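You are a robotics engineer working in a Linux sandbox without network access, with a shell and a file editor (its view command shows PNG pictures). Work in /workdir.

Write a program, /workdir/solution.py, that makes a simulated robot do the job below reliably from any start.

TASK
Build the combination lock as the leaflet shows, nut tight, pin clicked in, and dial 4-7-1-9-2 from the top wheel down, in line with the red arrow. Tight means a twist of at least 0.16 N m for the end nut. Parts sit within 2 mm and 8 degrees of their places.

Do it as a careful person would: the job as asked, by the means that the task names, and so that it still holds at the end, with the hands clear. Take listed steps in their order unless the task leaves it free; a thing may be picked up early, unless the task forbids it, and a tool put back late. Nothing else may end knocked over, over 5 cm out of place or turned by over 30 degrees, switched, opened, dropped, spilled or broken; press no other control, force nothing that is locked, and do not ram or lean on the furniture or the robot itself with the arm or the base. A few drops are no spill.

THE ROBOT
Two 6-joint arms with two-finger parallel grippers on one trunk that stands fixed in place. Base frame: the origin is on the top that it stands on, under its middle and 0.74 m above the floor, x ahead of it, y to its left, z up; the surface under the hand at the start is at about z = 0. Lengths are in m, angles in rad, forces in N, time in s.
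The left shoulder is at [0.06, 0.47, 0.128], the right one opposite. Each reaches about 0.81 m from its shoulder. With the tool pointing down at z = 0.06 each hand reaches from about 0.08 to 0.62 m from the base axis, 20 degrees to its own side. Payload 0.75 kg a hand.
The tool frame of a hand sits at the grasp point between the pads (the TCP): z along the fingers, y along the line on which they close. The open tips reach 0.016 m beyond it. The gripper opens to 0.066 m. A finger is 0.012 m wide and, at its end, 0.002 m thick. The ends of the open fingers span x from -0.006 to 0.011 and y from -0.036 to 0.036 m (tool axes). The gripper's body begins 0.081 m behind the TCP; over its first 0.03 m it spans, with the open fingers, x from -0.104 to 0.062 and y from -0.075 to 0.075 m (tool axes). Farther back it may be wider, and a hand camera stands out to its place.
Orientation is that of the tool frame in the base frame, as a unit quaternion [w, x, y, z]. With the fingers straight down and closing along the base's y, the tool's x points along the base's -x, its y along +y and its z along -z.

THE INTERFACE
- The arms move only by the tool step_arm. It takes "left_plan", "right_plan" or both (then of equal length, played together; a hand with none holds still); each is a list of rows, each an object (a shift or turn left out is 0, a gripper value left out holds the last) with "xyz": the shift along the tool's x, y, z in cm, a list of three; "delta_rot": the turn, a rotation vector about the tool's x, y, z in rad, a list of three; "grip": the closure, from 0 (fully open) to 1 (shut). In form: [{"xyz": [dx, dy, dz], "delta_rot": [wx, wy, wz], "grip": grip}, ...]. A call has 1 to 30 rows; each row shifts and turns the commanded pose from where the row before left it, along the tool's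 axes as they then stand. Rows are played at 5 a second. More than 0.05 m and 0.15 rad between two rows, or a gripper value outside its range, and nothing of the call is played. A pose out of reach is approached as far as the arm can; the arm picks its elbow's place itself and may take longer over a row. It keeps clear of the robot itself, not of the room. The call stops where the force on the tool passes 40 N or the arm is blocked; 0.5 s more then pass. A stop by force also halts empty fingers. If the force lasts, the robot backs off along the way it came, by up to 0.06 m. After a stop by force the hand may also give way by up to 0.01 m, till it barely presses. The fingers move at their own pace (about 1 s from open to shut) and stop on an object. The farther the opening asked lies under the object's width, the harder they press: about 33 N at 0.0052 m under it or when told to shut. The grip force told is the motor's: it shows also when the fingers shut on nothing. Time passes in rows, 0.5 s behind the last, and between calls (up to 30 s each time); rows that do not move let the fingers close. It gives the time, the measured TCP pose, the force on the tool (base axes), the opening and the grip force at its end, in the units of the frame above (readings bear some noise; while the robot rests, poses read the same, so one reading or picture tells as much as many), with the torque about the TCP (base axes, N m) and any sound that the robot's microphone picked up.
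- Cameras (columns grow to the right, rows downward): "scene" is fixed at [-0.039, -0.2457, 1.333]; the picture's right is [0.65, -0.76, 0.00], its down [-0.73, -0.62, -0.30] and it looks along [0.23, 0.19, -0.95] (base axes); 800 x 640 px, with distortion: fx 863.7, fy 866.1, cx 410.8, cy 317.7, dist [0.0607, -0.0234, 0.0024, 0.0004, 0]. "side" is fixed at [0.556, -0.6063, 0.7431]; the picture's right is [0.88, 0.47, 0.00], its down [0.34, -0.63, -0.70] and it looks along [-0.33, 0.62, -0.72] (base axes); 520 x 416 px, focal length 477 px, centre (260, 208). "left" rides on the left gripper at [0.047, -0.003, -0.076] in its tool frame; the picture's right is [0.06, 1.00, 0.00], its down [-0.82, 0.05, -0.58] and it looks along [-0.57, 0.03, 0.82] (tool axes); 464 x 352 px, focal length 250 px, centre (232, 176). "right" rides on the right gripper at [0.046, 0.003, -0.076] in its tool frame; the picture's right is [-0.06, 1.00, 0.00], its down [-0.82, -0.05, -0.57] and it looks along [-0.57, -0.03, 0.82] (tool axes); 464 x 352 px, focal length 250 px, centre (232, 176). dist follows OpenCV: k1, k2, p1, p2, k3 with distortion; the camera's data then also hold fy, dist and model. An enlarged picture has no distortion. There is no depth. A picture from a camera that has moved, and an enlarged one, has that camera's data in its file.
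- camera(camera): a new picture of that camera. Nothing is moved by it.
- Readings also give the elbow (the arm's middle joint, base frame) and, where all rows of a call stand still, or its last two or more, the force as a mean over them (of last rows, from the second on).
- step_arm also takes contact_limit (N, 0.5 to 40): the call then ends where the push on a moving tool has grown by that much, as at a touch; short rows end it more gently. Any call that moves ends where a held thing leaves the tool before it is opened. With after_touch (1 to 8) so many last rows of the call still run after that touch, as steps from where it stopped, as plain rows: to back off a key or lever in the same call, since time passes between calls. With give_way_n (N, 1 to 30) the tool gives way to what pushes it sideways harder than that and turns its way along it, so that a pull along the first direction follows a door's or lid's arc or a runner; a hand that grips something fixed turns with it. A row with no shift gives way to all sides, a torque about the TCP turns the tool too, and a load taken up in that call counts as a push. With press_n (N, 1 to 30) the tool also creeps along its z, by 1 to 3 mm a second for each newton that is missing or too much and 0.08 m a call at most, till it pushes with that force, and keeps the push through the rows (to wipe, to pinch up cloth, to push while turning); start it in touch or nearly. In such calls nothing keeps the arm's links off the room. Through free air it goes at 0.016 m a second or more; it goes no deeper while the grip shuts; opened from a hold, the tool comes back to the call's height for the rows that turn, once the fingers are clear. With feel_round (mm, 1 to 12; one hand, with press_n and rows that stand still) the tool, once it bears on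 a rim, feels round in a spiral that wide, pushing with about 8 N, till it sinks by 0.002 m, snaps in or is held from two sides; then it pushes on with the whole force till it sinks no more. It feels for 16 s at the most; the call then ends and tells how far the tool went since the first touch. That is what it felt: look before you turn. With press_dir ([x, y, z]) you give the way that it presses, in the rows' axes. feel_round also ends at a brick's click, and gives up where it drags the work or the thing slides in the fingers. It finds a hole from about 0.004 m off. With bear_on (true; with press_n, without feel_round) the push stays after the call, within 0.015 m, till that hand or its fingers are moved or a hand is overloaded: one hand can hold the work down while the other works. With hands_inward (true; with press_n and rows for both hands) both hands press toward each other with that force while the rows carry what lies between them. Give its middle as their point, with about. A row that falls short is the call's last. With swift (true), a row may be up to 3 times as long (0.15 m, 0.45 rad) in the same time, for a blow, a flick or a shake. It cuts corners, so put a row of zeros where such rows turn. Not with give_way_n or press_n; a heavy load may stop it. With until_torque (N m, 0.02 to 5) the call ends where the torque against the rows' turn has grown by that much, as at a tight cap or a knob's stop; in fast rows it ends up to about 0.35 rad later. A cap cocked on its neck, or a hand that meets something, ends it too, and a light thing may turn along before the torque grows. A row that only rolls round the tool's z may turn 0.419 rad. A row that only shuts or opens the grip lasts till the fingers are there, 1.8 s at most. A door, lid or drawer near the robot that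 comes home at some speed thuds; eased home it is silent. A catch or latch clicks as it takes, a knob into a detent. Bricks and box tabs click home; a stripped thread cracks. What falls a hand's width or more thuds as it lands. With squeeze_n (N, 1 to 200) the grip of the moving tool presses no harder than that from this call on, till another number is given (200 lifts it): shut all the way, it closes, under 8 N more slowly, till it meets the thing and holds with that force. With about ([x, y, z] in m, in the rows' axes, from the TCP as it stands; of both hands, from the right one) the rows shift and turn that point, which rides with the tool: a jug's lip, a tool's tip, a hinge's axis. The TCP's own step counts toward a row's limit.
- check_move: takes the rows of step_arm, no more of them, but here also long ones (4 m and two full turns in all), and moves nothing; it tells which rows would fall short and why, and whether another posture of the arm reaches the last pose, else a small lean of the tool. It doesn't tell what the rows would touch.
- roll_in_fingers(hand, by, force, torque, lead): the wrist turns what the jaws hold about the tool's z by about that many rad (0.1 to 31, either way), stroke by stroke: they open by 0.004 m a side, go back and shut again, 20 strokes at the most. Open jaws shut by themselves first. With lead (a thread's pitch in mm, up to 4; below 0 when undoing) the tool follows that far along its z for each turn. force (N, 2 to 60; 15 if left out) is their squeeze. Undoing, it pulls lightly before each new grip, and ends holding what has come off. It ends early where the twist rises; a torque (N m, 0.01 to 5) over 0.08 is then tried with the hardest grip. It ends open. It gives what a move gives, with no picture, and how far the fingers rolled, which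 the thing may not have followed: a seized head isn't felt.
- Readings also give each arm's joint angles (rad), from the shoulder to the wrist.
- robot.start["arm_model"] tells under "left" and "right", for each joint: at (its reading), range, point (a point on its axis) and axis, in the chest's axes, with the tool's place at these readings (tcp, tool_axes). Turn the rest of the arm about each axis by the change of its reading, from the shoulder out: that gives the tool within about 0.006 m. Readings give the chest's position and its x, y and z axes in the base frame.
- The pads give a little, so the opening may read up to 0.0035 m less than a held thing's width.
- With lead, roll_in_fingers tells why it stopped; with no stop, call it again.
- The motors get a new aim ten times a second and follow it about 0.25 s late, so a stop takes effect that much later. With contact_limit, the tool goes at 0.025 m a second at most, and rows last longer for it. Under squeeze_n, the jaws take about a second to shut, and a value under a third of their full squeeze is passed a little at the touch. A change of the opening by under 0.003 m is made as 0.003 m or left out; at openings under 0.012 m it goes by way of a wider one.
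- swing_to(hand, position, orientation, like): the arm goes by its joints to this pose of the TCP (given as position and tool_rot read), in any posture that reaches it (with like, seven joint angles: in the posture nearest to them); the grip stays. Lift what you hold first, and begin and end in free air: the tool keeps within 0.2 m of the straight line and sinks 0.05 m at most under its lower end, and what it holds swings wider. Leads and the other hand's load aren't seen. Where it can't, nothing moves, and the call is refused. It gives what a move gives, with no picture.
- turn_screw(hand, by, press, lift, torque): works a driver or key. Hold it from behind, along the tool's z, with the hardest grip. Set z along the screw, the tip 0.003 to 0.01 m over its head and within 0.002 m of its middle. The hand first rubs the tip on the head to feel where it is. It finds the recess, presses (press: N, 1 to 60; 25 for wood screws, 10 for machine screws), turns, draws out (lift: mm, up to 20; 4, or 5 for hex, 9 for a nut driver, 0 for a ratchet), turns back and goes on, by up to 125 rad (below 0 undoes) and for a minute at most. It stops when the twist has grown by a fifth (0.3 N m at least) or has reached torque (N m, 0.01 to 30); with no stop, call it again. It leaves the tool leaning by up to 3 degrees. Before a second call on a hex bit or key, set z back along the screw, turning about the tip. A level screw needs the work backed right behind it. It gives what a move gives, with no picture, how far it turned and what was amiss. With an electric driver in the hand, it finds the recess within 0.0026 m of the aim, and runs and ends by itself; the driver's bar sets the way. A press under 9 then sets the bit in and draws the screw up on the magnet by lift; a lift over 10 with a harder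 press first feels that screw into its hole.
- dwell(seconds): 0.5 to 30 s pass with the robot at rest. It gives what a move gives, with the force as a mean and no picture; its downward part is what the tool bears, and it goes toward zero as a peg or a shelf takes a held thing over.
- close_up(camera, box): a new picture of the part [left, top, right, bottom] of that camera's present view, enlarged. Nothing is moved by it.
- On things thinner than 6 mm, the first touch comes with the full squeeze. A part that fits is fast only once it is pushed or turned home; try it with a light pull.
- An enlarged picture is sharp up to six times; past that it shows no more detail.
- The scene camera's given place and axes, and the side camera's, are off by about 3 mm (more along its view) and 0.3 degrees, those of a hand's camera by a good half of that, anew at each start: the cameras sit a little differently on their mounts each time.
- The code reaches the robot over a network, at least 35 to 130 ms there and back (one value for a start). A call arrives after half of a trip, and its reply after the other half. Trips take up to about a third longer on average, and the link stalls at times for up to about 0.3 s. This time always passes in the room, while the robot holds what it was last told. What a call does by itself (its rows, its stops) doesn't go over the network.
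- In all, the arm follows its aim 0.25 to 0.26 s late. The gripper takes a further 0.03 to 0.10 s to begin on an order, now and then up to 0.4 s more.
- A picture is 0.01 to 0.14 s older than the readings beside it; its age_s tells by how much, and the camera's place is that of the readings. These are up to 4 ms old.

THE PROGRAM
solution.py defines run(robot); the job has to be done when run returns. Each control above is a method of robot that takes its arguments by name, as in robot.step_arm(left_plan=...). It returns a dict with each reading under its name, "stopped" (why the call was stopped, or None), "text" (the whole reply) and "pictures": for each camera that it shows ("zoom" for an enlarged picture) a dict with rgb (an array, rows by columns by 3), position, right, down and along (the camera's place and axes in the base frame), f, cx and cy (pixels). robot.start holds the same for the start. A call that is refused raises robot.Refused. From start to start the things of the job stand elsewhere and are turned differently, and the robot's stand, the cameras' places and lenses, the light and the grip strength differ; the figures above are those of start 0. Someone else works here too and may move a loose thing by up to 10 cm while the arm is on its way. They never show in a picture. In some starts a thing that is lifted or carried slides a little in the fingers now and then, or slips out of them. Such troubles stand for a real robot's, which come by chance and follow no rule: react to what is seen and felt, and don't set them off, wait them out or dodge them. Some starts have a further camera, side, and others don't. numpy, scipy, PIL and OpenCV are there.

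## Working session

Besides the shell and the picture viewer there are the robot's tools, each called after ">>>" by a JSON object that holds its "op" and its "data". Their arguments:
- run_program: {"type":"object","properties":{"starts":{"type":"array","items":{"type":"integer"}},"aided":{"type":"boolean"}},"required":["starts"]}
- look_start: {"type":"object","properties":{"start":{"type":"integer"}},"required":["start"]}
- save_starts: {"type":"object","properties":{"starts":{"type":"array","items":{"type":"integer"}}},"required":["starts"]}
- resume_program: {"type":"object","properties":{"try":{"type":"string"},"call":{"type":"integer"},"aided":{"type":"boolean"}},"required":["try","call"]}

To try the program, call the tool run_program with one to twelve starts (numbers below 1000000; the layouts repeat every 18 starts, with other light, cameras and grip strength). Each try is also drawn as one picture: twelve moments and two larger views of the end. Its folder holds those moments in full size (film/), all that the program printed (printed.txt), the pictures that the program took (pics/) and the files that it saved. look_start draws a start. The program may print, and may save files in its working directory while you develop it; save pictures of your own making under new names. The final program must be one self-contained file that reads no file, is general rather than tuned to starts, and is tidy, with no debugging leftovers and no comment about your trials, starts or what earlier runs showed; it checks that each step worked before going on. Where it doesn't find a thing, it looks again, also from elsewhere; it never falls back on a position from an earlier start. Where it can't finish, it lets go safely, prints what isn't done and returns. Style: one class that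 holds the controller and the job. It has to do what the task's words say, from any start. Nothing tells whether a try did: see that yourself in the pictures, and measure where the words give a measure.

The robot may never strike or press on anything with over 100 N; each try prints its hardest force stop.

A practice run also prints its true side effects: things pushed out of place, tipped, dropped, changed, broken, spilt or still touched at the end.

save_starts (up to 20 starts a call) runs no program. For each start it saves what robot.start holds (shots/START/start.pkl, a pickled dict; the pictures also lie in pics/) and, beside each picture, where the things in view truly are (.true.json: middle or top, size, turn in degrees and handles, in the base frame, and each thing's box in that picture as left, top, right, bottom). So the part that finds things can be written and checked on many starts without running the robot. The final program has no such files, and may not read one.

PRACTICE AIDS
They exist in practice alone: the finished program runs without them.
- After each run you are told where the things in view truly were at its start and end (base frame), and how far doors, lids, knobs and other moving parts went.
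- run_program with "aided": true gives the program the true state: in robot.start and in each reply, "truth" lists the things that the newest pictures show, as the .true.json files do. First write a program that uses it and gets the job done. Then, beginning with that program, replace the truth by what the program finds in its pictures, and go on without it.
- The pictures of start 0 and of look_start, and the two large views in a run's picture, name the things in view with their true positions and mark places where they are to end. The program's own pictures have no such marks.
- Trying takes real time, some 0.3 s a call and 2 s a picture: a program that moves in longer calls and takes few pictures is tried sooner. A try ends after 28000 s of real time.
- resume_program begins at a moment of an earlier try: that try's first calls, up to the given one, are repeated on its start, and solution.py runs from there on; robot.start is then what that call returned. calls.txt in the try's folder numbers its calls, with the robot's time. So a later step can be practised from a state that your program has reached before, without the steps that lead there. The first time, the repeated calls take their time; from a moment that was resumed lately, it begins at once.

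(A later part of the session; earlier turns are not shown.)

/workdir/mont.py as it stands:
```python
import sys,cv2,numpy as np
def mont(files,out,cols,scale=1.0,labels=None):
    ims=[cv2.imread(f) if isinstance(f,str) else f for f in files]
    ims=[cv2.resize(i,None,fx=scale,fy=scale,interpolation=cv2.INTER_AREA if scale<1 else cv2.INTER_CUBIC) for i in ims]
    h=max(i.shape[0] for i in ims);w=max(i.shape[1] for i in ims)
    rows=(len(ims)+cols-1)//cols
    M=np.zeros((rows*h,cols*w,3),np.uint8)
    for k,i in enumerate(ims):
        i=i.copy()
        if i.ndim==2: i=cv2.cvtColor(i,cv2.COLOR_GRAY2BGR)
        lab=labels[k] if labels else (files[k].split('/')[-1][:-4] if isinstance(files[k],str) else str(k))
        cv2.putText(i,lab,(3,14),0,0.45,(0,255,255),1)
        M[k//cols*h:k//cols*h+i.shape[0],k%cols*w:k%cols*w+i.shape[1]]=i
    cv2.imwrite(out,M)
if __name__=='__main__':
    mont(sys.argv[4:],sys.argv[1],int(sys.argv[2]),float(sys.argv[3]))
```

View /workdir/v/pole0.png

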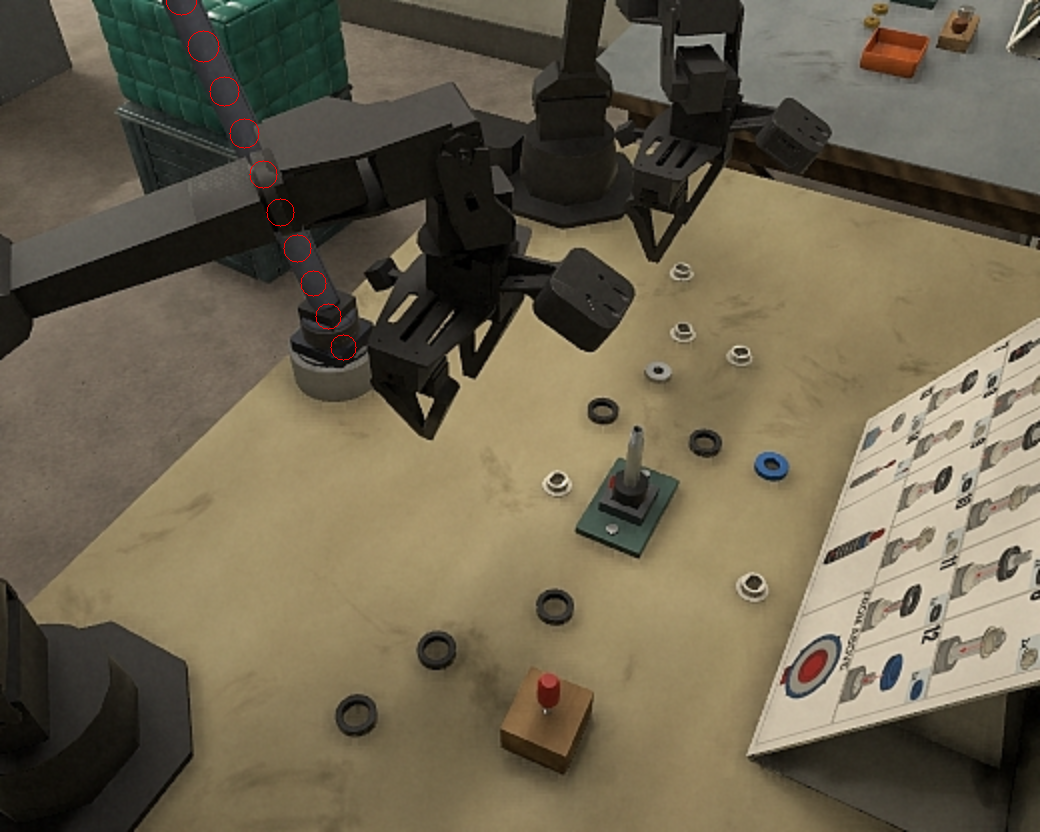

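```bash
cd /workdir && for s in 112 114 116 121 123; do f=runs/028_start$s/log.txt; for n in $(grep -n "empty_hands$" $f | head -n -1 | cut -d: -f1); do echo "=== $s line $n"; head -n $n $f | grep -v check_move | tail -9 | cut -c1-200; done; done; echo; awk '/673.1 c623/{on=1} on' runs/028_start112/log.txt | grep -vE "steer|settle|^  *\[" | head -24 | cut -c1-200
```

```text
=== 112 line 1196
 670.8 c620   fetch pin
 670.8 c620    best_grasp -> cost 0.00 right [247.9 -182.4 6.0] lean 0.00
 670.8 c620    pick right pin True
 670.8 c620     hover right pin True
 673.1 c622      travel -> True z 115.9 miss [-0.  -1.9 -3.4 -0.6  0.5  0.3] sag [-12  -2 -11  12   6 -12] F [4.  7.4 0.2] gap 42.4
 673.1 c622     hover -> cost 0.00 
 673.1 c623     sight_part -> False sup 0.58/105 d134 res [ 0.06  0.03  0.09 -0.12 -0.13 -0.  ] [247.9 -182.4 6.0] yaw 175.1
 673.1 c623    pick -> False 
 673.1 c623   empty_hands
=== 114 line 33
  40.3 c041     travel -> True z 146.8 miss [ 0.2 -0.1  3.6 -0.1  0.  -0.4] sag [ 2 -5 -6  1  1 -4] F [-7.7 13.4 -3.8] gap 66.0
  40.3 c042     sight_lock -> [364.5 -18.5 0.1] sup 0.77/208 0.75/208 d007 res [ 0.08 -0.03 -0.02 -0.04 -0.23  0.06] local [-0.04  0.04  0.06  0.    0.15 -0.01]
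  40.3 c042    pick left hub True
  40.3 c042     hover left hub True
  44.9 c044      travel -> True z 57.3 miss [-1.8  2.1 -2.8  0.6  0.1 -0. ] sag [  4  -5   1 -11  -2   4] F [ 1.6 -1.   3.7] gap 36.1
  44.9 c044     hover -> cost 0.70 
  44.9 c045     sight_part -> False sup 0.00/155 d008 res [ 0.08 -0.03 -0.02 -0.04 -0.23  0.06] [516.8 252.7 0.0] yaw 27.0
  44.9 c045    pick -> False 
  44.9 c045   empty_hands
=== 116 line 331
 175.8 c188  add_part -> None DONE 2 hub real 299
 175.8 c188  add_part
 175.8 c188   fetch wheel
 175.8 c188    best_grasp -> cost 0.00 right [228.6 -452.0 0.0] lean 0.00
 175.8 c188    hover right wheel True
 180.8 c190     travel -> True z 51.6 miss [-0.5 -2.4  0.1 -0.4  0.5  0.2] sag [ -5 -11  -3  -3   6  -7] F [0.6 0.2 3.5] gap 53.8
 180.8 c190    hover -> cost 0.00 
 180.8 c191    sight_part -> False sup 0.00/126 d042 res [ 0.26  0.27 -0.5   0.15  0.1  -0.06] [228.6 -452.0 0.0] yaw -0.0
 180.8 c191   empty_hands
=== 121 line 131
  94.3 c091      steer -> True z 22.6 miss [ 0.4 -0.4  0.9 -0.3 -0.4  0.7] sag [  4  -3   4 -10  -1  10] F [0.7 0.4 3.2] gap 46.0
  95.2 c092      steer -> True z 17.1 miss [ 0.7  0.4 -1.  -0.2 -0.2  0.7] sag [ 4 -1  3 -9 -4 10] F [1.6 0.  3.8] gap 46.0
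  95.2 c092     lower -> 0.0010 
  96.6 c093     grip -> None gap 0.0 z 15.2
  96.6 c093     let_go right 0.0350
  98.0 c094      grip -> None gap 46.4 z 15.5
  99.3 c095      steer -> True z 52.7 miss [ 1.   0.6  0.9 -0.2 -0.   0.1] sag [ 4  0  1 -9 -2 10] F [ 0.  -0.2 -5. ] gap 46.4
  99.3 c095    pick -> False 
  99.3 c095   empty_hands
=== 123 line 117
  39.8 c097      travel -> False z 144.7 miss [-34.2 360.3 -91.6   0.4  -1.2  88. ] sag [ 4 -6 -5  9 -2 -7] F [-3.5 12.1 -3.1] gap 66.0
  39.8 c102      travel -> False z 144.7 miss [-36.1 357.2 -89.2 -20.9  -6.5 -51.4] sag [ 4 -6 -5  9 -2 -7] F [-3.5 12.1 -3.1] gap 66.0
  39.8 c107      travel -> False z 144.7 miss [-37.3 357.7 -91.6  -1.3  -0.4 -92.1] sag [ 4 -6 -5  9 -2 -7] F [-3.5 12.1 -3.1] gap 66.0
  39.8 c112      travel -> False z 144.7 miss [-35.4 360.9 -89.2   7.7 -25.1 126.3] sag [ 4 -6 -5  9 -2 -7] F [-3.5 12.1 -3.1] gap 66.0
  56.1 c115      travel -> True z 57.2 miss [-1.3  5.3 -2.5  1.   0.2  0.2] sag [ 2 -2  3  2 -1 -2] F [ 0.5 -1.4  3.4] gap 36.0
  56.1 c115     hover -> cost 1.16 
  56.1 c116     sight_part -> False sup 0.09/133 d008 res [ 0.12 -0.04  0.05 -0.01  0.07  0.02] [183.9 381.7 0.0] yaw 158.8
  56.1 c116    pick -> False 
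  56.1 c116   empty_hands

 673.1 c623     sight_part -> False sup 0.58/105 d134 res [ 0.06  0.03  0.09 -0.12 -0.13 -0.  ] [247.9 -182.4 6.0] yaw 175.1
 673.1 c623    pick -> False 
 673.1 c623   empty_hands
 673.1 c623   survey
 673.1 c623    park left 0.4500
 673.1 c623    park right 0.4500
 677.5 c625     travel -> True z 245.5 miss [ 0.4 -1.5  0.  -0.8  1.2 -0. ] sag [  3  10 -17  -3  13   0] F [ 4.2 -1.7  3.3] gap 42.4
 677.5 c642    tiles -> (namespace(rgb=array([[[112, 108,  90],
 677.5 c642   survey -> None lock [272.0 -81.3 0.0] leaflet [459.8 -100.1 0.0] pin[247.8 -182.4 6.0]
 677.5 c642   fetch pin
 677.5 c642    best_grasp -> cost 0.00 right [247.8 -182.4 6.0] lean 0.00
 677.5 c642    pick right pin True
 677.5 c642     hover right pin True
 684.9 c644      travel -> True z 107.2 miss [ 1.2 -0.6  5.3  1.5  0.3 -1.2] sag [ -9  -6 -13  11   9  -1] F [-2.9 -5.7 -0.6] gap 42.4
 684.9 c644     hover -> cost 0.00 
 684.9 c645     sight_part -> True sup 0.65/105 0.71/105 d135 res [-0.1   0.4   2.11  0.12 -0.15 -0.  ] [247.9 -183.1 6.0] yaw 175.0
 687.2 c647     lower right [248.9 -181.4 76.9] 0.0090 0.0110
 689.4 c649     lower -> 0.0001 
 690.6 c650     grip -> None gap 16.3 z 76.0
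 692.0 c652     sight_held -> True sup 0.80/61 d136 held [ 1.57 -0.53 71.18] gap 16.3 axis [0.3 0.6] yaw 64.7
 692.0 c652    pick -> True 
 692.0 c652   fetch -> right 
 692.0 c652   mount right
 692.0 c652    push_in right
```

```bash
cd /workdir && python3 mont.py v/m.png 3 0.7 runs/028_start112/d134* runs/028_start112/d135* runs/028_start114/d008* runs/028_start116/d042* runs/028_start123/d008* ; for k in pin nut collar wheel hub; do echo -n "$k: "; for f in runs/02[68]_start*/log.txt; do awk -v k=$k '/ fetch [a-z]+$/{kind=$NF} kind==k && /sight_part -> /{for(i=1;i<=NF;i++) if($i=="sup"){split($(i+1),a,"/"); print a[1]}}' $f; done | sort -n | head -12 | tr '\n' ' '; echo; done;  for k in pin nut collar wheel hub; do echo -n "held $k: "; for f in runs/02[68]_start*/log.txt; do awk -v k=$k '/ fetch [a-z]+$/{kind=$NF} kind==k && /sight_held -> /{m=0; for(i=1;i<=NF;i++) if($i~/^[01]\.[0-9]+\//){split($i,a,"/"); if(a[1]>m)m=a[1]}; print m}' $f; done | sort -n | head -12 | tr '\n' ' '; echo; done; grep -A3 "c095   survey" runs/028_start121/log.txt | head -3;  grep "survey ->" runs/028_start121/log.txt | cut -c1-420;  grep -B12 "c093     grip" runs/028_start121/log.txt | grep sight_part
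```

```text
pin: 0.58 0.64 0.65 0.68 0.68 0.69 0.69 0.70 0.70 0.70 0.70 0.70 
nut: 0.67 0.72 0.75 0.75 0.78 0.78 0.78 0.79 0.79 0.80 0.80 0.80 
collar: 0.77 0.86 0.86 0.89 0.89 0.90 0.91 0.91 0.91 0.92 0.93 0.94 
wheel: 0.00 0.73 0.74 0.76 0.77 0.77 0.77 0.78 0.78 0.78 0.80 0.80 
hub: 0.00 0.09 0.74 0.79 0.79 0.80 0.80 0.80 0.81 0.82 0.82 0.82 
held pin: 0.62 0.71 0.71 0.71 0.73 0.74 0.74 0.75 0.75 0.76 0.76 0.76 
held nut: 0.49 0.60 0.60 0.60 0.61 0.61 0.62 0.62 0.62 0.62 0.63 0.64 
held collar: 0.74 0.75 0.76 0.76 0.76 0.78 0.79 0.80 0.81 0.82 0.82 0.82 
held wheel: 0.70 0.72 0.72 0.75 0.76 0.77 0.77 0.77 0.78 0.78 0.78 0.78 
held hub: 0.63 0.65 0.65 0.66 0.67 0.67 0.67 0.68 0.69 0.69 0.69 0.70 
  99.3 c095   survey
  99.3 c095    park left 0.4500
  99.3 c095    park right 0.4500
  13.2 c025  survey -> None lock [319.4 -86.8 0.0] leaflet [499.2 -4.9 0.0] pin[433.8 -155.1 6.0] collar[441.5 -48.1 0.0] wheel[368.9 -359.3 0.0] hub[351.8 264.8 0.0] hub[262.5 -68.2 0.0] hub[97.4 199.1 0.0] wheel[196.2 -85.1 0.0] wheel[307.1 -183.8 0.0] wheel[255.2 0.7 0.0] wheel[205.8 -228.6 0.0] hub[171.7 48.8 0.0] hub[113.2 1.2 0.0] nut[333.5 20.4 0.0]
 104.2 c114   survey -> None lock [319.4 -86.8 0.0] leaflet [499.2 -4.9 0.0] pin[433.8 -155.1 6.0] collar[441.5 -48.1 0.0] hub[351.8 264.8 0.0] wheel[417.6 -311.8 0.0] hub[262.6 -68.2 0.0] wheel[307.1 -183.8 0.0] hub[97.4 199.1 0.0] wheel[255.2 0.7 0.0] hub[113.2 1.2 0.0] wheel[205.8 -228.6 0.0] wheel[196.2 -85.1 0.0] nut[333.5 20.4 0.0]
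  91.9 c089     sight_part -> True sup 0.93/125 0.93/126 d017 res [-0.09 -0.14 -0.17 -0.21  0.22 -0.  ] [368.1 -357.4 0.0] yaw -73.5
```

View /workdir/v/m.png

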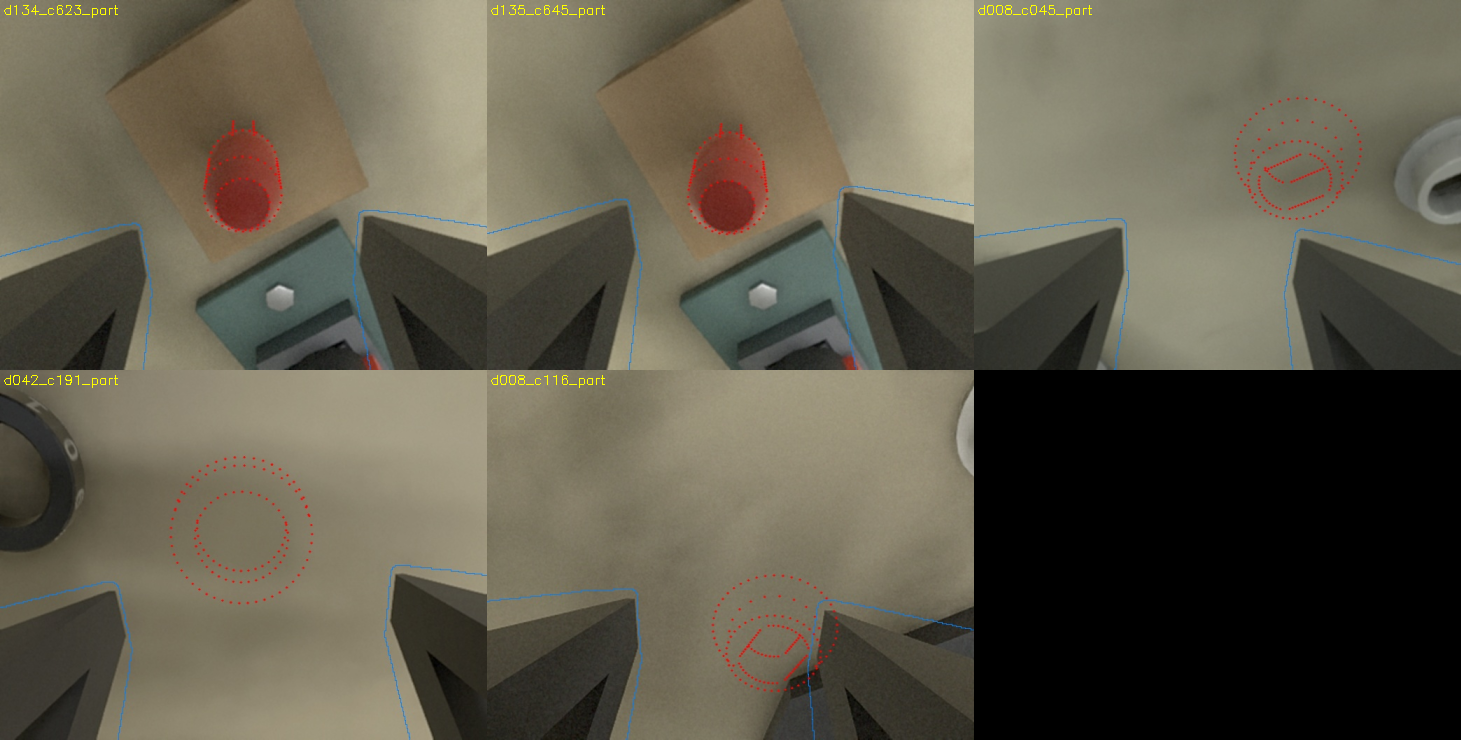

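```bash
cd /workdir && ls && wc -l src/*.py && cat build.sh && cat src/40_class.py | sed -n 1,420p
```

```text
R.pkl
an1.py
an2.py
base.py
build.sh
cal1.py
cal2.py
cal3.py
cal4.py
cal5.py
cal6.py
dbg.py
dev_common.py
e10.py
e11.py
e12.py
e13.py
e14.py
e15.py
e16.py
e17.py
e18.py
e19.py
e2.py
e20.py
e21.py
e3.py
e4.py
e5.py
e6.py
e7.py
e8.py
e9.py
mont.py
pics
plot.py
pnp0.py
runs
shots
solution.py
src
src_backup1
src_backup2
src_backup3
src_backup4
start0
sum.sh
sv.py
t1.py
t2.py
t3.py
t4.py
t5.py
t6.py
t7.py
t8.py
t8_base.py
t9.py
t9_run.py
v
vis.py
x1.py
x2.py
x3.py
x4.py
x_common.py
xs.py
  261 src/10_vis.py
  227 src/20_things.py
  176 src/30_survey.py
   71 src/35_digits.py
 1073 src/40_class.py
 1808 total
#!/bin/bash
# build.sh [test.py]: joins the sources; with an argument, the development tail is added
cd /workdir
if [ -n "$1" ]; then cat src/*.py dev_common.py "$@" > solution.py; else cat src/*.py > solution.py; fi
python3 -c "import ast;ast.parse(open('solution.py').read())"


# ---------------------------------------------------------------- the controller and the job

TRAVEL_HEIGHT = 0.19
DEAD_BAND = np.array([5, 12, 5, 2.5, 1.3, 7]) * 1e-3
LEAST_STEP = np.array([5, 12, 5, 0, 0, 8]) * 1e-3
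AWKWARD = 1.6
PECKS = [(0, 0, 0), (0, 0, 0), (0.9, 0, 0.03), (-0.9, 0, -0.03), (0, 1.2, 0.05), (0, -1.2, -0.05), (0, 0, 0),
         (1.6, 0.8, -0.02), (-1.6, -0.8, 0.02), (0, 0, 0.08), (0, 0, -0.08)]
LOOSE_FIT = np.array([0.01, 0.01, 0.01, 0.08, 0.08, 0.2])
VIEW_NOISE = np.array([0.2 * MM] * 3 + [0.003] * 3)
WIDE, ENTRY_TIPS, NUT_TIPS = 50.0, 128.0, (106.3, 110.8)
TIGHT, TIGHT_AIM, ROLL_LAG = 0.16, 0.25, 0.012
DIAL_AIM, DIAL_LIMIT = np.radians(3.2), np.radians(5.5)


class LockBuilder:
    def __init__(self, robot):
        self.robot = robot
        self.arms = [self.make_arm(name) for name in ("left", "right")]
        self.lock = self.leaflet = self.stand = None
        self.loose, self.count = [], 0

    def make_arm(self, name):
        start = self.robot.start
        arm = Record(name=name, chain=make_chain(start["arm_model"][name], start["chest position"]),
                     errors=np.zeros(len(ERROR_SPREAD)), sag=np.zeros(6), sightings=[], held=None, tried=[],
                     lock=None, knows_lock=False, parked=None, heard="", lens=make_view(start["pictures"][name]))
        self.note(arm, start)
        arm.aim, arm.mount = arm.read, invert(arm.read) @ arm.lens.frame
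        return arm

    # ------------------------------------------------------------ moving an arm

    def note(self, arm, reply):
        w, x, y, z = reply[arm.name + "_tool_rot"]
        arm.read = pose(reply[arm.name + "_position"], Rotation.from_quat([x, y, z, w]).as_matrix())
        arm.joints = np.array(reply[arm.name + "_joint angles"])[arm.chain.used]
        arm.gap = reply[arm.name + "_finger_gap"] / MM
        arm.force = np.array(reply[arm.name + "_contact_force"])
        arm.torque = -np.dot(reply[arm.name + "_wrist_torque"], arm.read[:3, 2])
        arm.heard += str(reply.get("heard") or "")

    def tool(self, arm, read=None):
        """Where the tool, or a frame that rides with it, truly is."""
        correction = forward(arm.chain, arm.joints, arm.errors)[0] @ invert(forward(arm.chain, arm.joints)[0])
        return correction @ (arm.read if read is None else read)

    def play(self, arm, frames, opening=None, **options):
        """Commands the tool through frames; tells whether it went without a stop."""
        arm.parked = None
        for first in range(0, len(frames), 30):
            rows = plan_rows(arm.aim, frames[first:first + 30])
            if opening is not None:
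                rows[0]["grip"] = float(np.clip(1 - opening / FULL_OPENING, 0, 1))
            reply = self.robot.step_arm(**{arm.name + "_plan": rows}, **options)
            self.note(arm, reply)
            arm.aim = frames[first + len(rows) - 1]
            if reply["stopped"] or any("out of reach" in key for key in reply):
                arm.aim, arm.sag = arm.read, np.zeros(6)
                return False
        return True

    def grip(self, arm, opening):
        self.play(arm, [arm.aim], opening)

    def holds(self, arm):
        return arm.held is not None and abs(arm.gap - PARTS[arm.held.kind].width) < 4.5

    def roll(self, arm, angle, step=0.4, **options):
        """Rolls the tool about its own axis, clockwise as seen from behind; tells whether it went without a stop."""
        count, sag = int(abs(angle) / step) + 1, arm.sag
        free = self.play(arm, [arm.aim @ upright([0, 0, 0], angle * (k + 1) / count) for k in range(count)], **options)
        arm.sag = sag
        return free

    def drive(self, arm, path, opening=None, **options):
        """Leads the joints along path; their aims run ahead by what weight and friction take."""
        start, way, aims = arm.joints, np.zeros(6), []
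        for before, joints in zip([start] + path, path):
            way = np.where(abs(joints - before) > 2e-4, np.sign(joints - before), way)
            aims.append(joints + arm.sag + way * DEAD_BAND)
        if not self.play(arm, [forward(arm.chain, aim)[0] for aim in aims], opening, **options):
            return False
        lead = aims[-1] - arm.joints
        moved = (abs(arm.joints - start) > 0.0015) & (way != 0)
        sag = np.where(moved, lead - way * DEAD_BAND, np.clip(arm.sag, lead - DEAD_BAND, lead + DEAD_BAND))
        arm.sag = np.clip(arm.sag + (0.5 if len(path) < 6 else 0.8) * (sag - arm.sag), -0.06, 0.06)
        return True

    def steer(self, arm, goal, pace=0.015, **options):
        """One straight move to goal; stiff joints that would barely move rest, and the wrist makes up for them."""
        here, residue = self.tool(arm), invert(forward(arm.chain, arm.joints)[0]) @ arm.read
        path = [arm.joints]
        for frame in straight(here, offset(goal, here), pace):
            path.append(inverse(arm.chain, frame @ invert(residue), path[-1], arm.errors))
            if path[-1] is None:
                return False
        change = path[-1] - arm.joints
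        tool, jacobian = forward(arm.chain, path[-1], arm.errors)
        climbing = abs(goal[2, 3] - here[2, 3]) > 1.5 * MM
        resting = (abs(change) < LEAST_STEP) & ~(climbing & (abs(jacobian[2] * change) > 0.9 * MM))
        point = (FINGERTIPS if arm.held is None else arm.held.frame)[:3, 3]
        jacobian[:3] += np.cross(jacobian[3:].T, tool[:3, :3] @ point).T
        jacobian *= np.array([1, 1, 0.3, 0.02, 0.02, 0.05])[:, None]
        instead = -change * resting
        instead[~resting] = np.linalg.lstsq(jacobian[:, ~resting], -jacobian @ instead, rcond=None)[0]
        return self.drive(arm, [joints + instead * k / (len(path) - 1) for k, joints in enumerate(path)][1:], **options)

    def settle(self, arm, goal, within=0.6 * MM, tries=6):
        """Brings the tool sideways onto goal, at the height that it has."""
        for _ in range(tries):
            miss = self.miss(arm, goal)
            if np.linalg.norm(miss[:2]) < within and abs(miss[3:]).max() < 0.025:
                return True
            self.steer(arm, lift(goal, -miss[2]))
        return False

    def miss(self, arm, goal):
        """What lies between the tool and goal, at the held part or else at the fingertips."""
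        point = pose((FINGERTIPS if arm.held is None else arm.held.frame)[:3, 3])
        return offset(goal @ point, self.tool(arm) @ point)

    def lower(self, arm, goal, stride=0.012, patience=4.5 * MM):
        """Goes down to goal until it is there or lags by more than patience; gives the height left."""
        height, lag, sag = -self.miss(arm, goal)[2], 0.0, arm.sag
        while height > 1.6 * MM and lag < patience and (arm.held is None or self.holds(arm)):
            step = min(stride, height)
            if not self.steer(arm, lift(goal, height - step), pace=stride / 2):
                break
            before, height = height, -self.miss(arm, goal)[2]
            if before - height > 0.5 * step:
                lag, sag = 0.0, arm.sag
            else:
                lag += step - (before - height)
        arm.sag = sag
        return -self.miss(arm, goal)[2]

    def rise(self, arm, height):
        """Goes straight up by at least height, as far as the arm reaches."""
        start = self.tool(arm)
        for _ in range(3 if height else 0):
            extra = height + 3 * MM
            while extra > 4 * MM and stretch(arm.chain, lift(start, extra)) > 0.985:
                extra -= 3 * MM
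            self.steer(arm, lift(start, extra), pace=0.012)
            if self.tool(arm)[2, 3] > start[2, 3] + min(height, extra - 3 * MM) - 2 * MM:
                break

    # ------------------------------------------------------------ keeping clear

    def lock_top(self):
        """How high (mm) the lock stands, or may stand while the pin is not known to be elsewhere."""
        about = self.loose + [arm.held for arm in self.arms if arm.held is not None]
        if self.count == len(STACK):
            return SEATS[-1] + PARTS["pin"].height
        return SPINDLE_TOP + 50 * (STACK[self.count] == "pin" and all(part.kind != "pin" for part in about))

    def obstacles(self, arm, but=None):
        """What a hand must keep clear of, as balls; whatever is behind the leaflet is a huge one."""
        top, wide = self.lock_top(), SEATS[min(self.count, 11)] + (8 if self.count > 11 else 0)
        groups = [(np.eye(4), [(x, y, z, 25) for x in (-20, 20) for y in (-20, 20) for z in (10, 40)]
                   + [(0, 0, z, 20) for z in range(60, 420, 20)])]
        if arm.lock is not None:
            groups.append((arm.lock, [(0, 0, z, 18 if z < wide else 9) for z in np.arange(top - 7, 20, -6)]
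                           + [(x, y, 10, 13) for x in (-12, 12) for y in (-12, 12)]
                           + [(x, y, 4, 9) for x in (-27, -9, 9, 27) for y in (-45, -27, -9, 9, 27, 45)]))
        if self.leaflet is not None:
            groups.append((self.leaflet, [(193 * s, y, 265 * s, 8) for s in np.linspace(0, 1, 17)
                                          for y in np.linspace(-210, 210, 22)]))
            groups.append((upright(carry(self.leaflet, [0.185, 0, 0]), yaw_of(self.lock)), [(5e4, 0, 0, 5e4)]))
        if self.stand is not None:
            groups.append((self.stand, [(x, y, 18, 17) for x in (-17, 0, 17) for y in (-17, 0, 17)]))
        for part in self.loose:
            if part is not but:
                ring = [(12 * np.cos(a), 12 * np.sin(a), 4, 6) for a in np.arange(8) * np.pi / 4]
                groups.append((part.frame, [(0, 0, z, 10) for z in (45, 55, 67)] if part.kind == "pin" else ring))
        return np.vstack([np.c_[carry(frame, MM * np.array(balls)[:, :3]), MM * np.array(balls)[:, 3]]
                          for frame, balls in groups])

    def outline_boxes(self, arm):
        middles, halves = hand_boxes(arm.gap)
        if arm.held is None:
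            return middles, halves
        part = PARTS[arm.held.kind]
        return (np.vstack([middles, carry(arm.held.frame, [0, 0, part.height / 2 * MM])]),
                np.vstack([halves, MM * np.array([part.radius, part.radius, part.height / 2])]))

    def raised(self, arm, tool, radius, aside):
        """The joints for a high, upright pose toward tool, but turned outward by aside and within radius."""
        direction = bearing(arm.chain, tool[:3, 3]) + aside * np.sign(arm.chain.shoulder[1])
        radius = min(np.linalg.norm(tool[:2, 3] - arm.chain.shoulder[:2]), radius)
        spot = np.r_[arm.chain.shoulder[:2] + radius * np.array([np.cos(direction), np.sin(direction)]), TRAVEL_HEIGHT]
        for share in (1.0, 0.8):
            yaw = direction + share * wrap(np.arctan2(-tool[0, 1], tool[1, 1]) - direction)
            joints = posture(arm.chain, tool_pose(spot, yaw, 0), arm.errors)
            if joints is not None:
                return joints
        return None

    def route(self, arm, stations):
        """Joint readings, one for each row, through stations."""
        path = [arm.joints]
        for station in stations:
            start = path[-1]
            sweep = np.linalg.norm(forward(arm.chain, (start + station) / 2)[1][:3] @ (station - start))
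            turning = np.linalg.norm(forward(arm.chain, (start + station) / 2)[1][3:] @ (station - start))
            count = int(np.ceil(max(sweep / 0.03, turning / 0.1, abs(station - start).max() / 0.13, 1)))
            path += [start + (station - start) * (k + 1) / count for k in range(count)]
        return path[1:]

    def allowed(self, arm, frames):
        every = -(-len(frames) // 28)
        rows = plan_rows(arm.aim, frames[-2::-every][::-1] + frames[-1:])
        return "every row is in reach" in self.robot.check_move(**{arm.name + "_plan": rows})["text"]

    def ways(self, arm, goal):
        """Paths to goal: those with ample room, the shortest first, and then the tight ones."""
        end, here = posture(arm.chain, goal, arm.errors), self.tool(arm)
        if end is None:
            return
        boxes, balls = self.outline_boxes(arm), self.obstacles(arm)
        wanted = min(0.02, clearance(here, boxes, balls) - 2 * MM, clearance(goal, boxes, balls) - 2 * MM)
        floor = min(here[2, 3], goal[2, 3]) - 5 * MM
        over = [posture(arm.chain, lift(frame, 0.04), arm.errors) if stretch(arm.chain, lift(frame, 0.04)) < 0.975
                else None for frame in (here, goal)]
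        detours = ([over[0], self.raised(arm, here, radius, aside), self.raised(arm, goal, radius, aside), over[1]]
                   for aside in (0, 0.1, 0.2) for radius in (0.48, 0.38, 0.28, 0.53))
        tight = []
        for way in itertools.chain([[], over], detours):
            path = self.route(arm, [station for station in way if station is not None] + [end])
            tools = [forward(arm.chain, joints, arm.errors)[0] for joints in path]
            room = min(clearance(tool, boxes, balls) for tool in tools)
            lack = max(wanted - room, floor - min(tool[2, 3] for tool in tools))
            if lack <= 0:
                yield path
            elif room > min(wanted, 0):
                tight.append((lack, path))
        yield from (path for _, path in sorted(tight, key=lambda option: option[0]))

    def travel(self, arm, goal, opening=None, descent=0.0):
        """Goes to goal by a clear way, if it may descend from there; tells whether it did."""
        for path in itertools.islice(self.ways(arm, goal), 5):
            frames = [forward(arm.chain, joints)[0] for joints in path]
            if self.allowed(arm, frames + [lift(frames[-1], -descent)] * (descent > 0)):
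                return self.drive(arm, [(arm.joints + path[0]) / 2] + path + path[-1:], opening)
        return False

    def park(self, arm, swing=0.45):
        """Folds the arm back beside its shoulder, turned outward by swing."""
        if arm.parked == swing:
            return
        self.back_out(arm)
        directions = [swing * np.sign(arm.chain.shoulder[1])]
        if self.leaflet is None:
            directions.insert(0, bearing(arm.chain, arm.read[:3, 3]))
        for direction in directions:
            spot = arm.chain.shoulder[:2] + 0.2 * np.array([np.cos(direction), np.sin(direction)])
            if not self.travel(arm, tool_pose(np.r_[spot, 0.23], direction, 0)):
                raise RuntimeError("the %s arm finds no free way back" % arm.name)
        arm.parked = swing

    def make_room(self, arm):
        for other in self.arms:
            if other is not arm and other.parked is None:
                self.park(other)

    # ------------------------------------------------------------ hand cameras and what they teach about the arm

    def look(self, arm, target, extent):
        """A hand's picture of what lies within extent of target; the fingers are masked."""
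        arm.lens.frame = self.tool(arm, arm.read @ arm.mount) @ nudge(np.eye(4), arm.errors[12:])
        depth = carry(invert(arm.lens.frame), target)[2]
        half = arm.lens.size / 2 * np.clip(extent / depth * arm.lens.focal[1] / (arm.lens.size[1] / 2), 0.25, 1)
        middle = np.clip(project(arm.lens, target), half, arm.lens.size - half)
        box = np.r_[middle - half, middle + half].round().tolist()
        view = make_view(self.robot.close_up(camera=arm.name, box=box)["pictures"]["zoom"])
        arm.read = view.frame @ invert(arm.mount)
        view.joints, view.mount = arm.joints, invert(forward(arm.chain, arm.joints)[0]) @ view.frame
        self.place_view(arm, view)
        for side in (1, -1):
            hide(view, carry(view.tool, finger_corners(arm.gap, side)))
        return view

    def place_view(self, arm, view):
        camera = forward(arm.chain, view.joints, arm.errors)[0] @ view.mount
        view.frame, view.tool = camera @ nudge(np.eye(4), arm.errors[12:]), camera @ invert(arm.mount)

    def learn(self, arm, view, fit, truth, spread):
        """Takes in that the thing of fit is at truth ("lock", "tool" or a pose) and refits the arm's errors."""
        local = invert(view.frame) @ fit.frame
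        noise = fit.covariance + np.diag(VIEW_NOISE ** 2 + np.square(spread))
        arm.sightings.append(Record(joints=view.joints, mount=view.mount, local=local, truth=truth,
                                    weight=np.linalg.inv(noise)))
        prior = np.r_[ERROR_SPREAD, 0.002, 0.002, 0.03] ** -2
        for sweep in range(3):
            drift = np.zeros(3) if arm.lock is None else offset(arm.lock, self.lock)[[0, 1, 5]]
            information, pull = np.diag(prior), -prior * np.r_[arm.errors, drift]
            for sighting in arm.sightings:
                miss, rows = self.explain(arm, sighting)
                fresh = sweep == 0 and sighting is arm.sightings[-1] and len(arm.sightings) < 8
                trust = 1 if fresh else 1 / (1 + miss @ sighting.weight @ miss / 30)
                information += trust * rows.T @ sighting.weight @ rows
                pull += trust * rows.T @ sighting.weight @ miss
            step = np.linalg.solve(information, pull)
            arm.errors = arm.errors + step[:-3]
            if arm.lock is not None:
                arm.lock = nudge(arm.lock, np.r_[step[-3:-1], 0, 0, 0, step[-1]])
        self.place_view(arm, view)
        return view.frame @ local

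    def explain(self, arm, sighting):
        """How far a sighting is from the truth, and how that changes with the errors and the lock's place."""
        tool, jacobian = forward(arm.chain, sighting.joints, arm.errors)
        camera = tool @ sighting.mount @ nudge(np.eye(4), arm.errors[12:])
        seen, axes = camera @ sighting.local, camera[:3, :3]
        rows = np.zeros((6, len(arm.errors) + 3))
        rows[:3, 12:15], rows[3:, 15:18] = axes, axes
        rows[:3, 15:18] = np.cross(axes.T, seen[:3, 3] - camera[:3, 3]).T
        if isinstance(sighting.truth, str) and sighting.truth == "tool":
            return offset(tool @ sighting.mount @ invert(arm.mount), seen), rows
        rows[:, :6] = jacobian
        rows[:3, :6] += np.cross(jacobian[3:].T, seen[:3, 3] - tool[:3, 3]).T
        rows[:, 6:9] = rows[:, [1, 2, 4]] * jacobian[2, [1, 2, 4]]
        rows[:3, 9:12] = np.eye(3)
        if isinstance(sighting.truth, str):
            rows[[0, 1, 5], [18, 19, 20]] = -1
            return offset(arm.lock, seen), rows
        return offset(sighting.truth, seen), rows

    def sight_fingers(self, arm):
        view = self.look(arm, carry(self.tool(arm), [0, 0, 0]), 0.06)
        view.free[:] = 1
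        shape = fingers_shape(arm.gap)
        start, _ = search_shape(view, shape, [view.tool], 0.005, 1)
        fit = fit_shape([view], shape, start, [0.003] * 3 + [0.004] * 3, view.tool)
        if fit.support > 0.5:
            self.learn(arm, view, fit, "tool", [0.3 * MM] * 3 + [0.01] * 3)

    def hide_held(self, arm, view):
        if arm.held is not None:
            part = PARTS[arm.held.kind]
            for radius, z0, z1 in ((9, 48, 75), (3.5, 0, 48)) if arm.held.kind == "pin" else ((part.radius, 0, part.height),):
                rims = np.vstack([circle(radius, z0, 16), circle(radius, z1, 16)])
                hide(view, carry(view.tool @ arm.held.frame, rims[:, :3]))

    def sight_lock(self, arm, view, reach=0.0, more=0):
        """Finds the lock in a hand's view; gives its pose as that view shows it, or None."""
        shape, start = lock_shape(self.count + more), arm.lock
        if reach:
            guesses = [nudge(start, np.r_[0, 0, z, 0, 0, yaw]) for z in np.linspace(-reach, reach, 7) / 2
                       for yaw in np.linspace(-3 * reach, 3 * reach, 7)]
            start, _ = search_shape(view, shape, guesses, reach, 3)
        fit = fit_shape([view], shape, start, LOOSE_FIT, widths=(10, 8, 6, 5, 4, 3, 2, 2) if reach else (6, 4, 3, 2, 2))
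        if fit.support < 0.55 or fit.count < 30:
            return None
        seen = self.learn(arm, view, fit, "lock", np.zeros(6))
        return fit_shape([view], shape, seen, [0.6 * MM] * 3 + [0.004] * 3, arm.lock, (3, 2, 2)).frame

    def visit_lock(self, arm, yaw, lean, back, height):
        """Brings the hand over the lock, leaning it farther where the arm is too short."""
        self.back_out(arm)
        facing = bearing(arm.chain, arm.lock[:3, 3])
        for more in (0, 0.15, 0.3, 0.45, 0.6):
            heading = facing + yaw * np.sign(facing) * (1 - more)
            spot = arm.lock[:3, 3] + [-back * np.cos(heading), -back * np.sin(heading), height]
            goal = tool_pose(spot, heading, lean - more)
            if stretch(arm.chain, goal) < 0.97:
                return self.travel(arm, goal)
        return False

    def learn_lock(self, arm):
        """Looks at the lock from several sides, which tells the arm's errors."""
        seen, extra = 0, (self.lock_top() - SPINDLE_TOP) * MM
        for yaw, lean, back, height in ((0, -0.25, 0.03, 0.17), (-0.9, -0.1, 0.015, 0.145), (0.6, -0.2, 0.015, 0.145),
                                        (0, -0.7, 0.04, 0.13), (-0.4, 0, 0.0, 0.135), (0.3, -0.4, 0.05, 0.15)):
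            if seen < 5 and self.visit_lock(arm, yaw, lean, back, height + extra):
                view = self.look(arm, carry(arm.lock, [0, 0, 0.05]), 0.09 if seen else 0.13)
                seen += self.sight_lock(arm, view, 0.012 if seen else 0.04) is not None
        arm.knows_lock = seen > 1

    def take_over(self, arm):
        """Clears the way for arm to work at the lock; tells whether it knows its way there."""
        self.make_room(arm)
        if not arm.knows_lock:
            self.learn_lock(arm)
        return arm.knows_lock

    def stretch_at_lock(self, arm):
        return stretch(arm.chain, self.straddle_pose(arm, ENTRY_TIPS))

    def arm_for_lock(self):
        arm = min(self.arms, key=self.stretch_at_lock)
        if not (self.take_over(arm) or self.take_over(arm)):
            raise RuntimeError("the %s hand's camera does not find the lock" % arm.name)
        return arm

    def sight_mounted(self, arm):
        """The height (mm) of the next part on the spindle, or None; unless it is at its seat, seen from three sides."""
        height = None
        for stance in (None, (-0.4, -0.3, 0.03), (0.4, -0.45, 0.04)):
            if self.visit_lock(arm, *stance, (self.lock_top() + 25) * MM) if stance else self.on_axis(arm, FINGERTIPS, 200):
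                view = self.look(arm, carry(arm.lock, [0, 0, 0.09 if self.count > 10 else 0.06]), 0.065)
                lock = self.sight_lock(arm, view, more=1)
                height = find_mounted(view, arm.lock if lock is None else lock, self.count) or height
            if self.seated(height):
                break
        return height

    def seated(self, height):
        return height is not None and abs(height - SEATS[self.count]) < SEATED

    def sight_part(self, arm, part):
        """Finds a loose part from above it and notes its pose; tells whether it was there."""
        kind, reach = PARTS[part.kind], 0.035 if len(arm.sightings) < 3 else 0.02
        view = self.look(arm, carry(part.frame, [0, 0, 0.8 * kind.height * MM]), reach + 0.025)
        yaws = np.arange(12) * np.pi / 12 if part.kind == "hub" else [0]
        guesses = [nudge(part.frame, np.r_[0, 0, z, 0, 0, yaw]) for yaw in yaws for z in np.linspace(-reach, reach, 5) / 2.5]
        start, _ = search_shape(view, kind.shape, guesses, reach)
```

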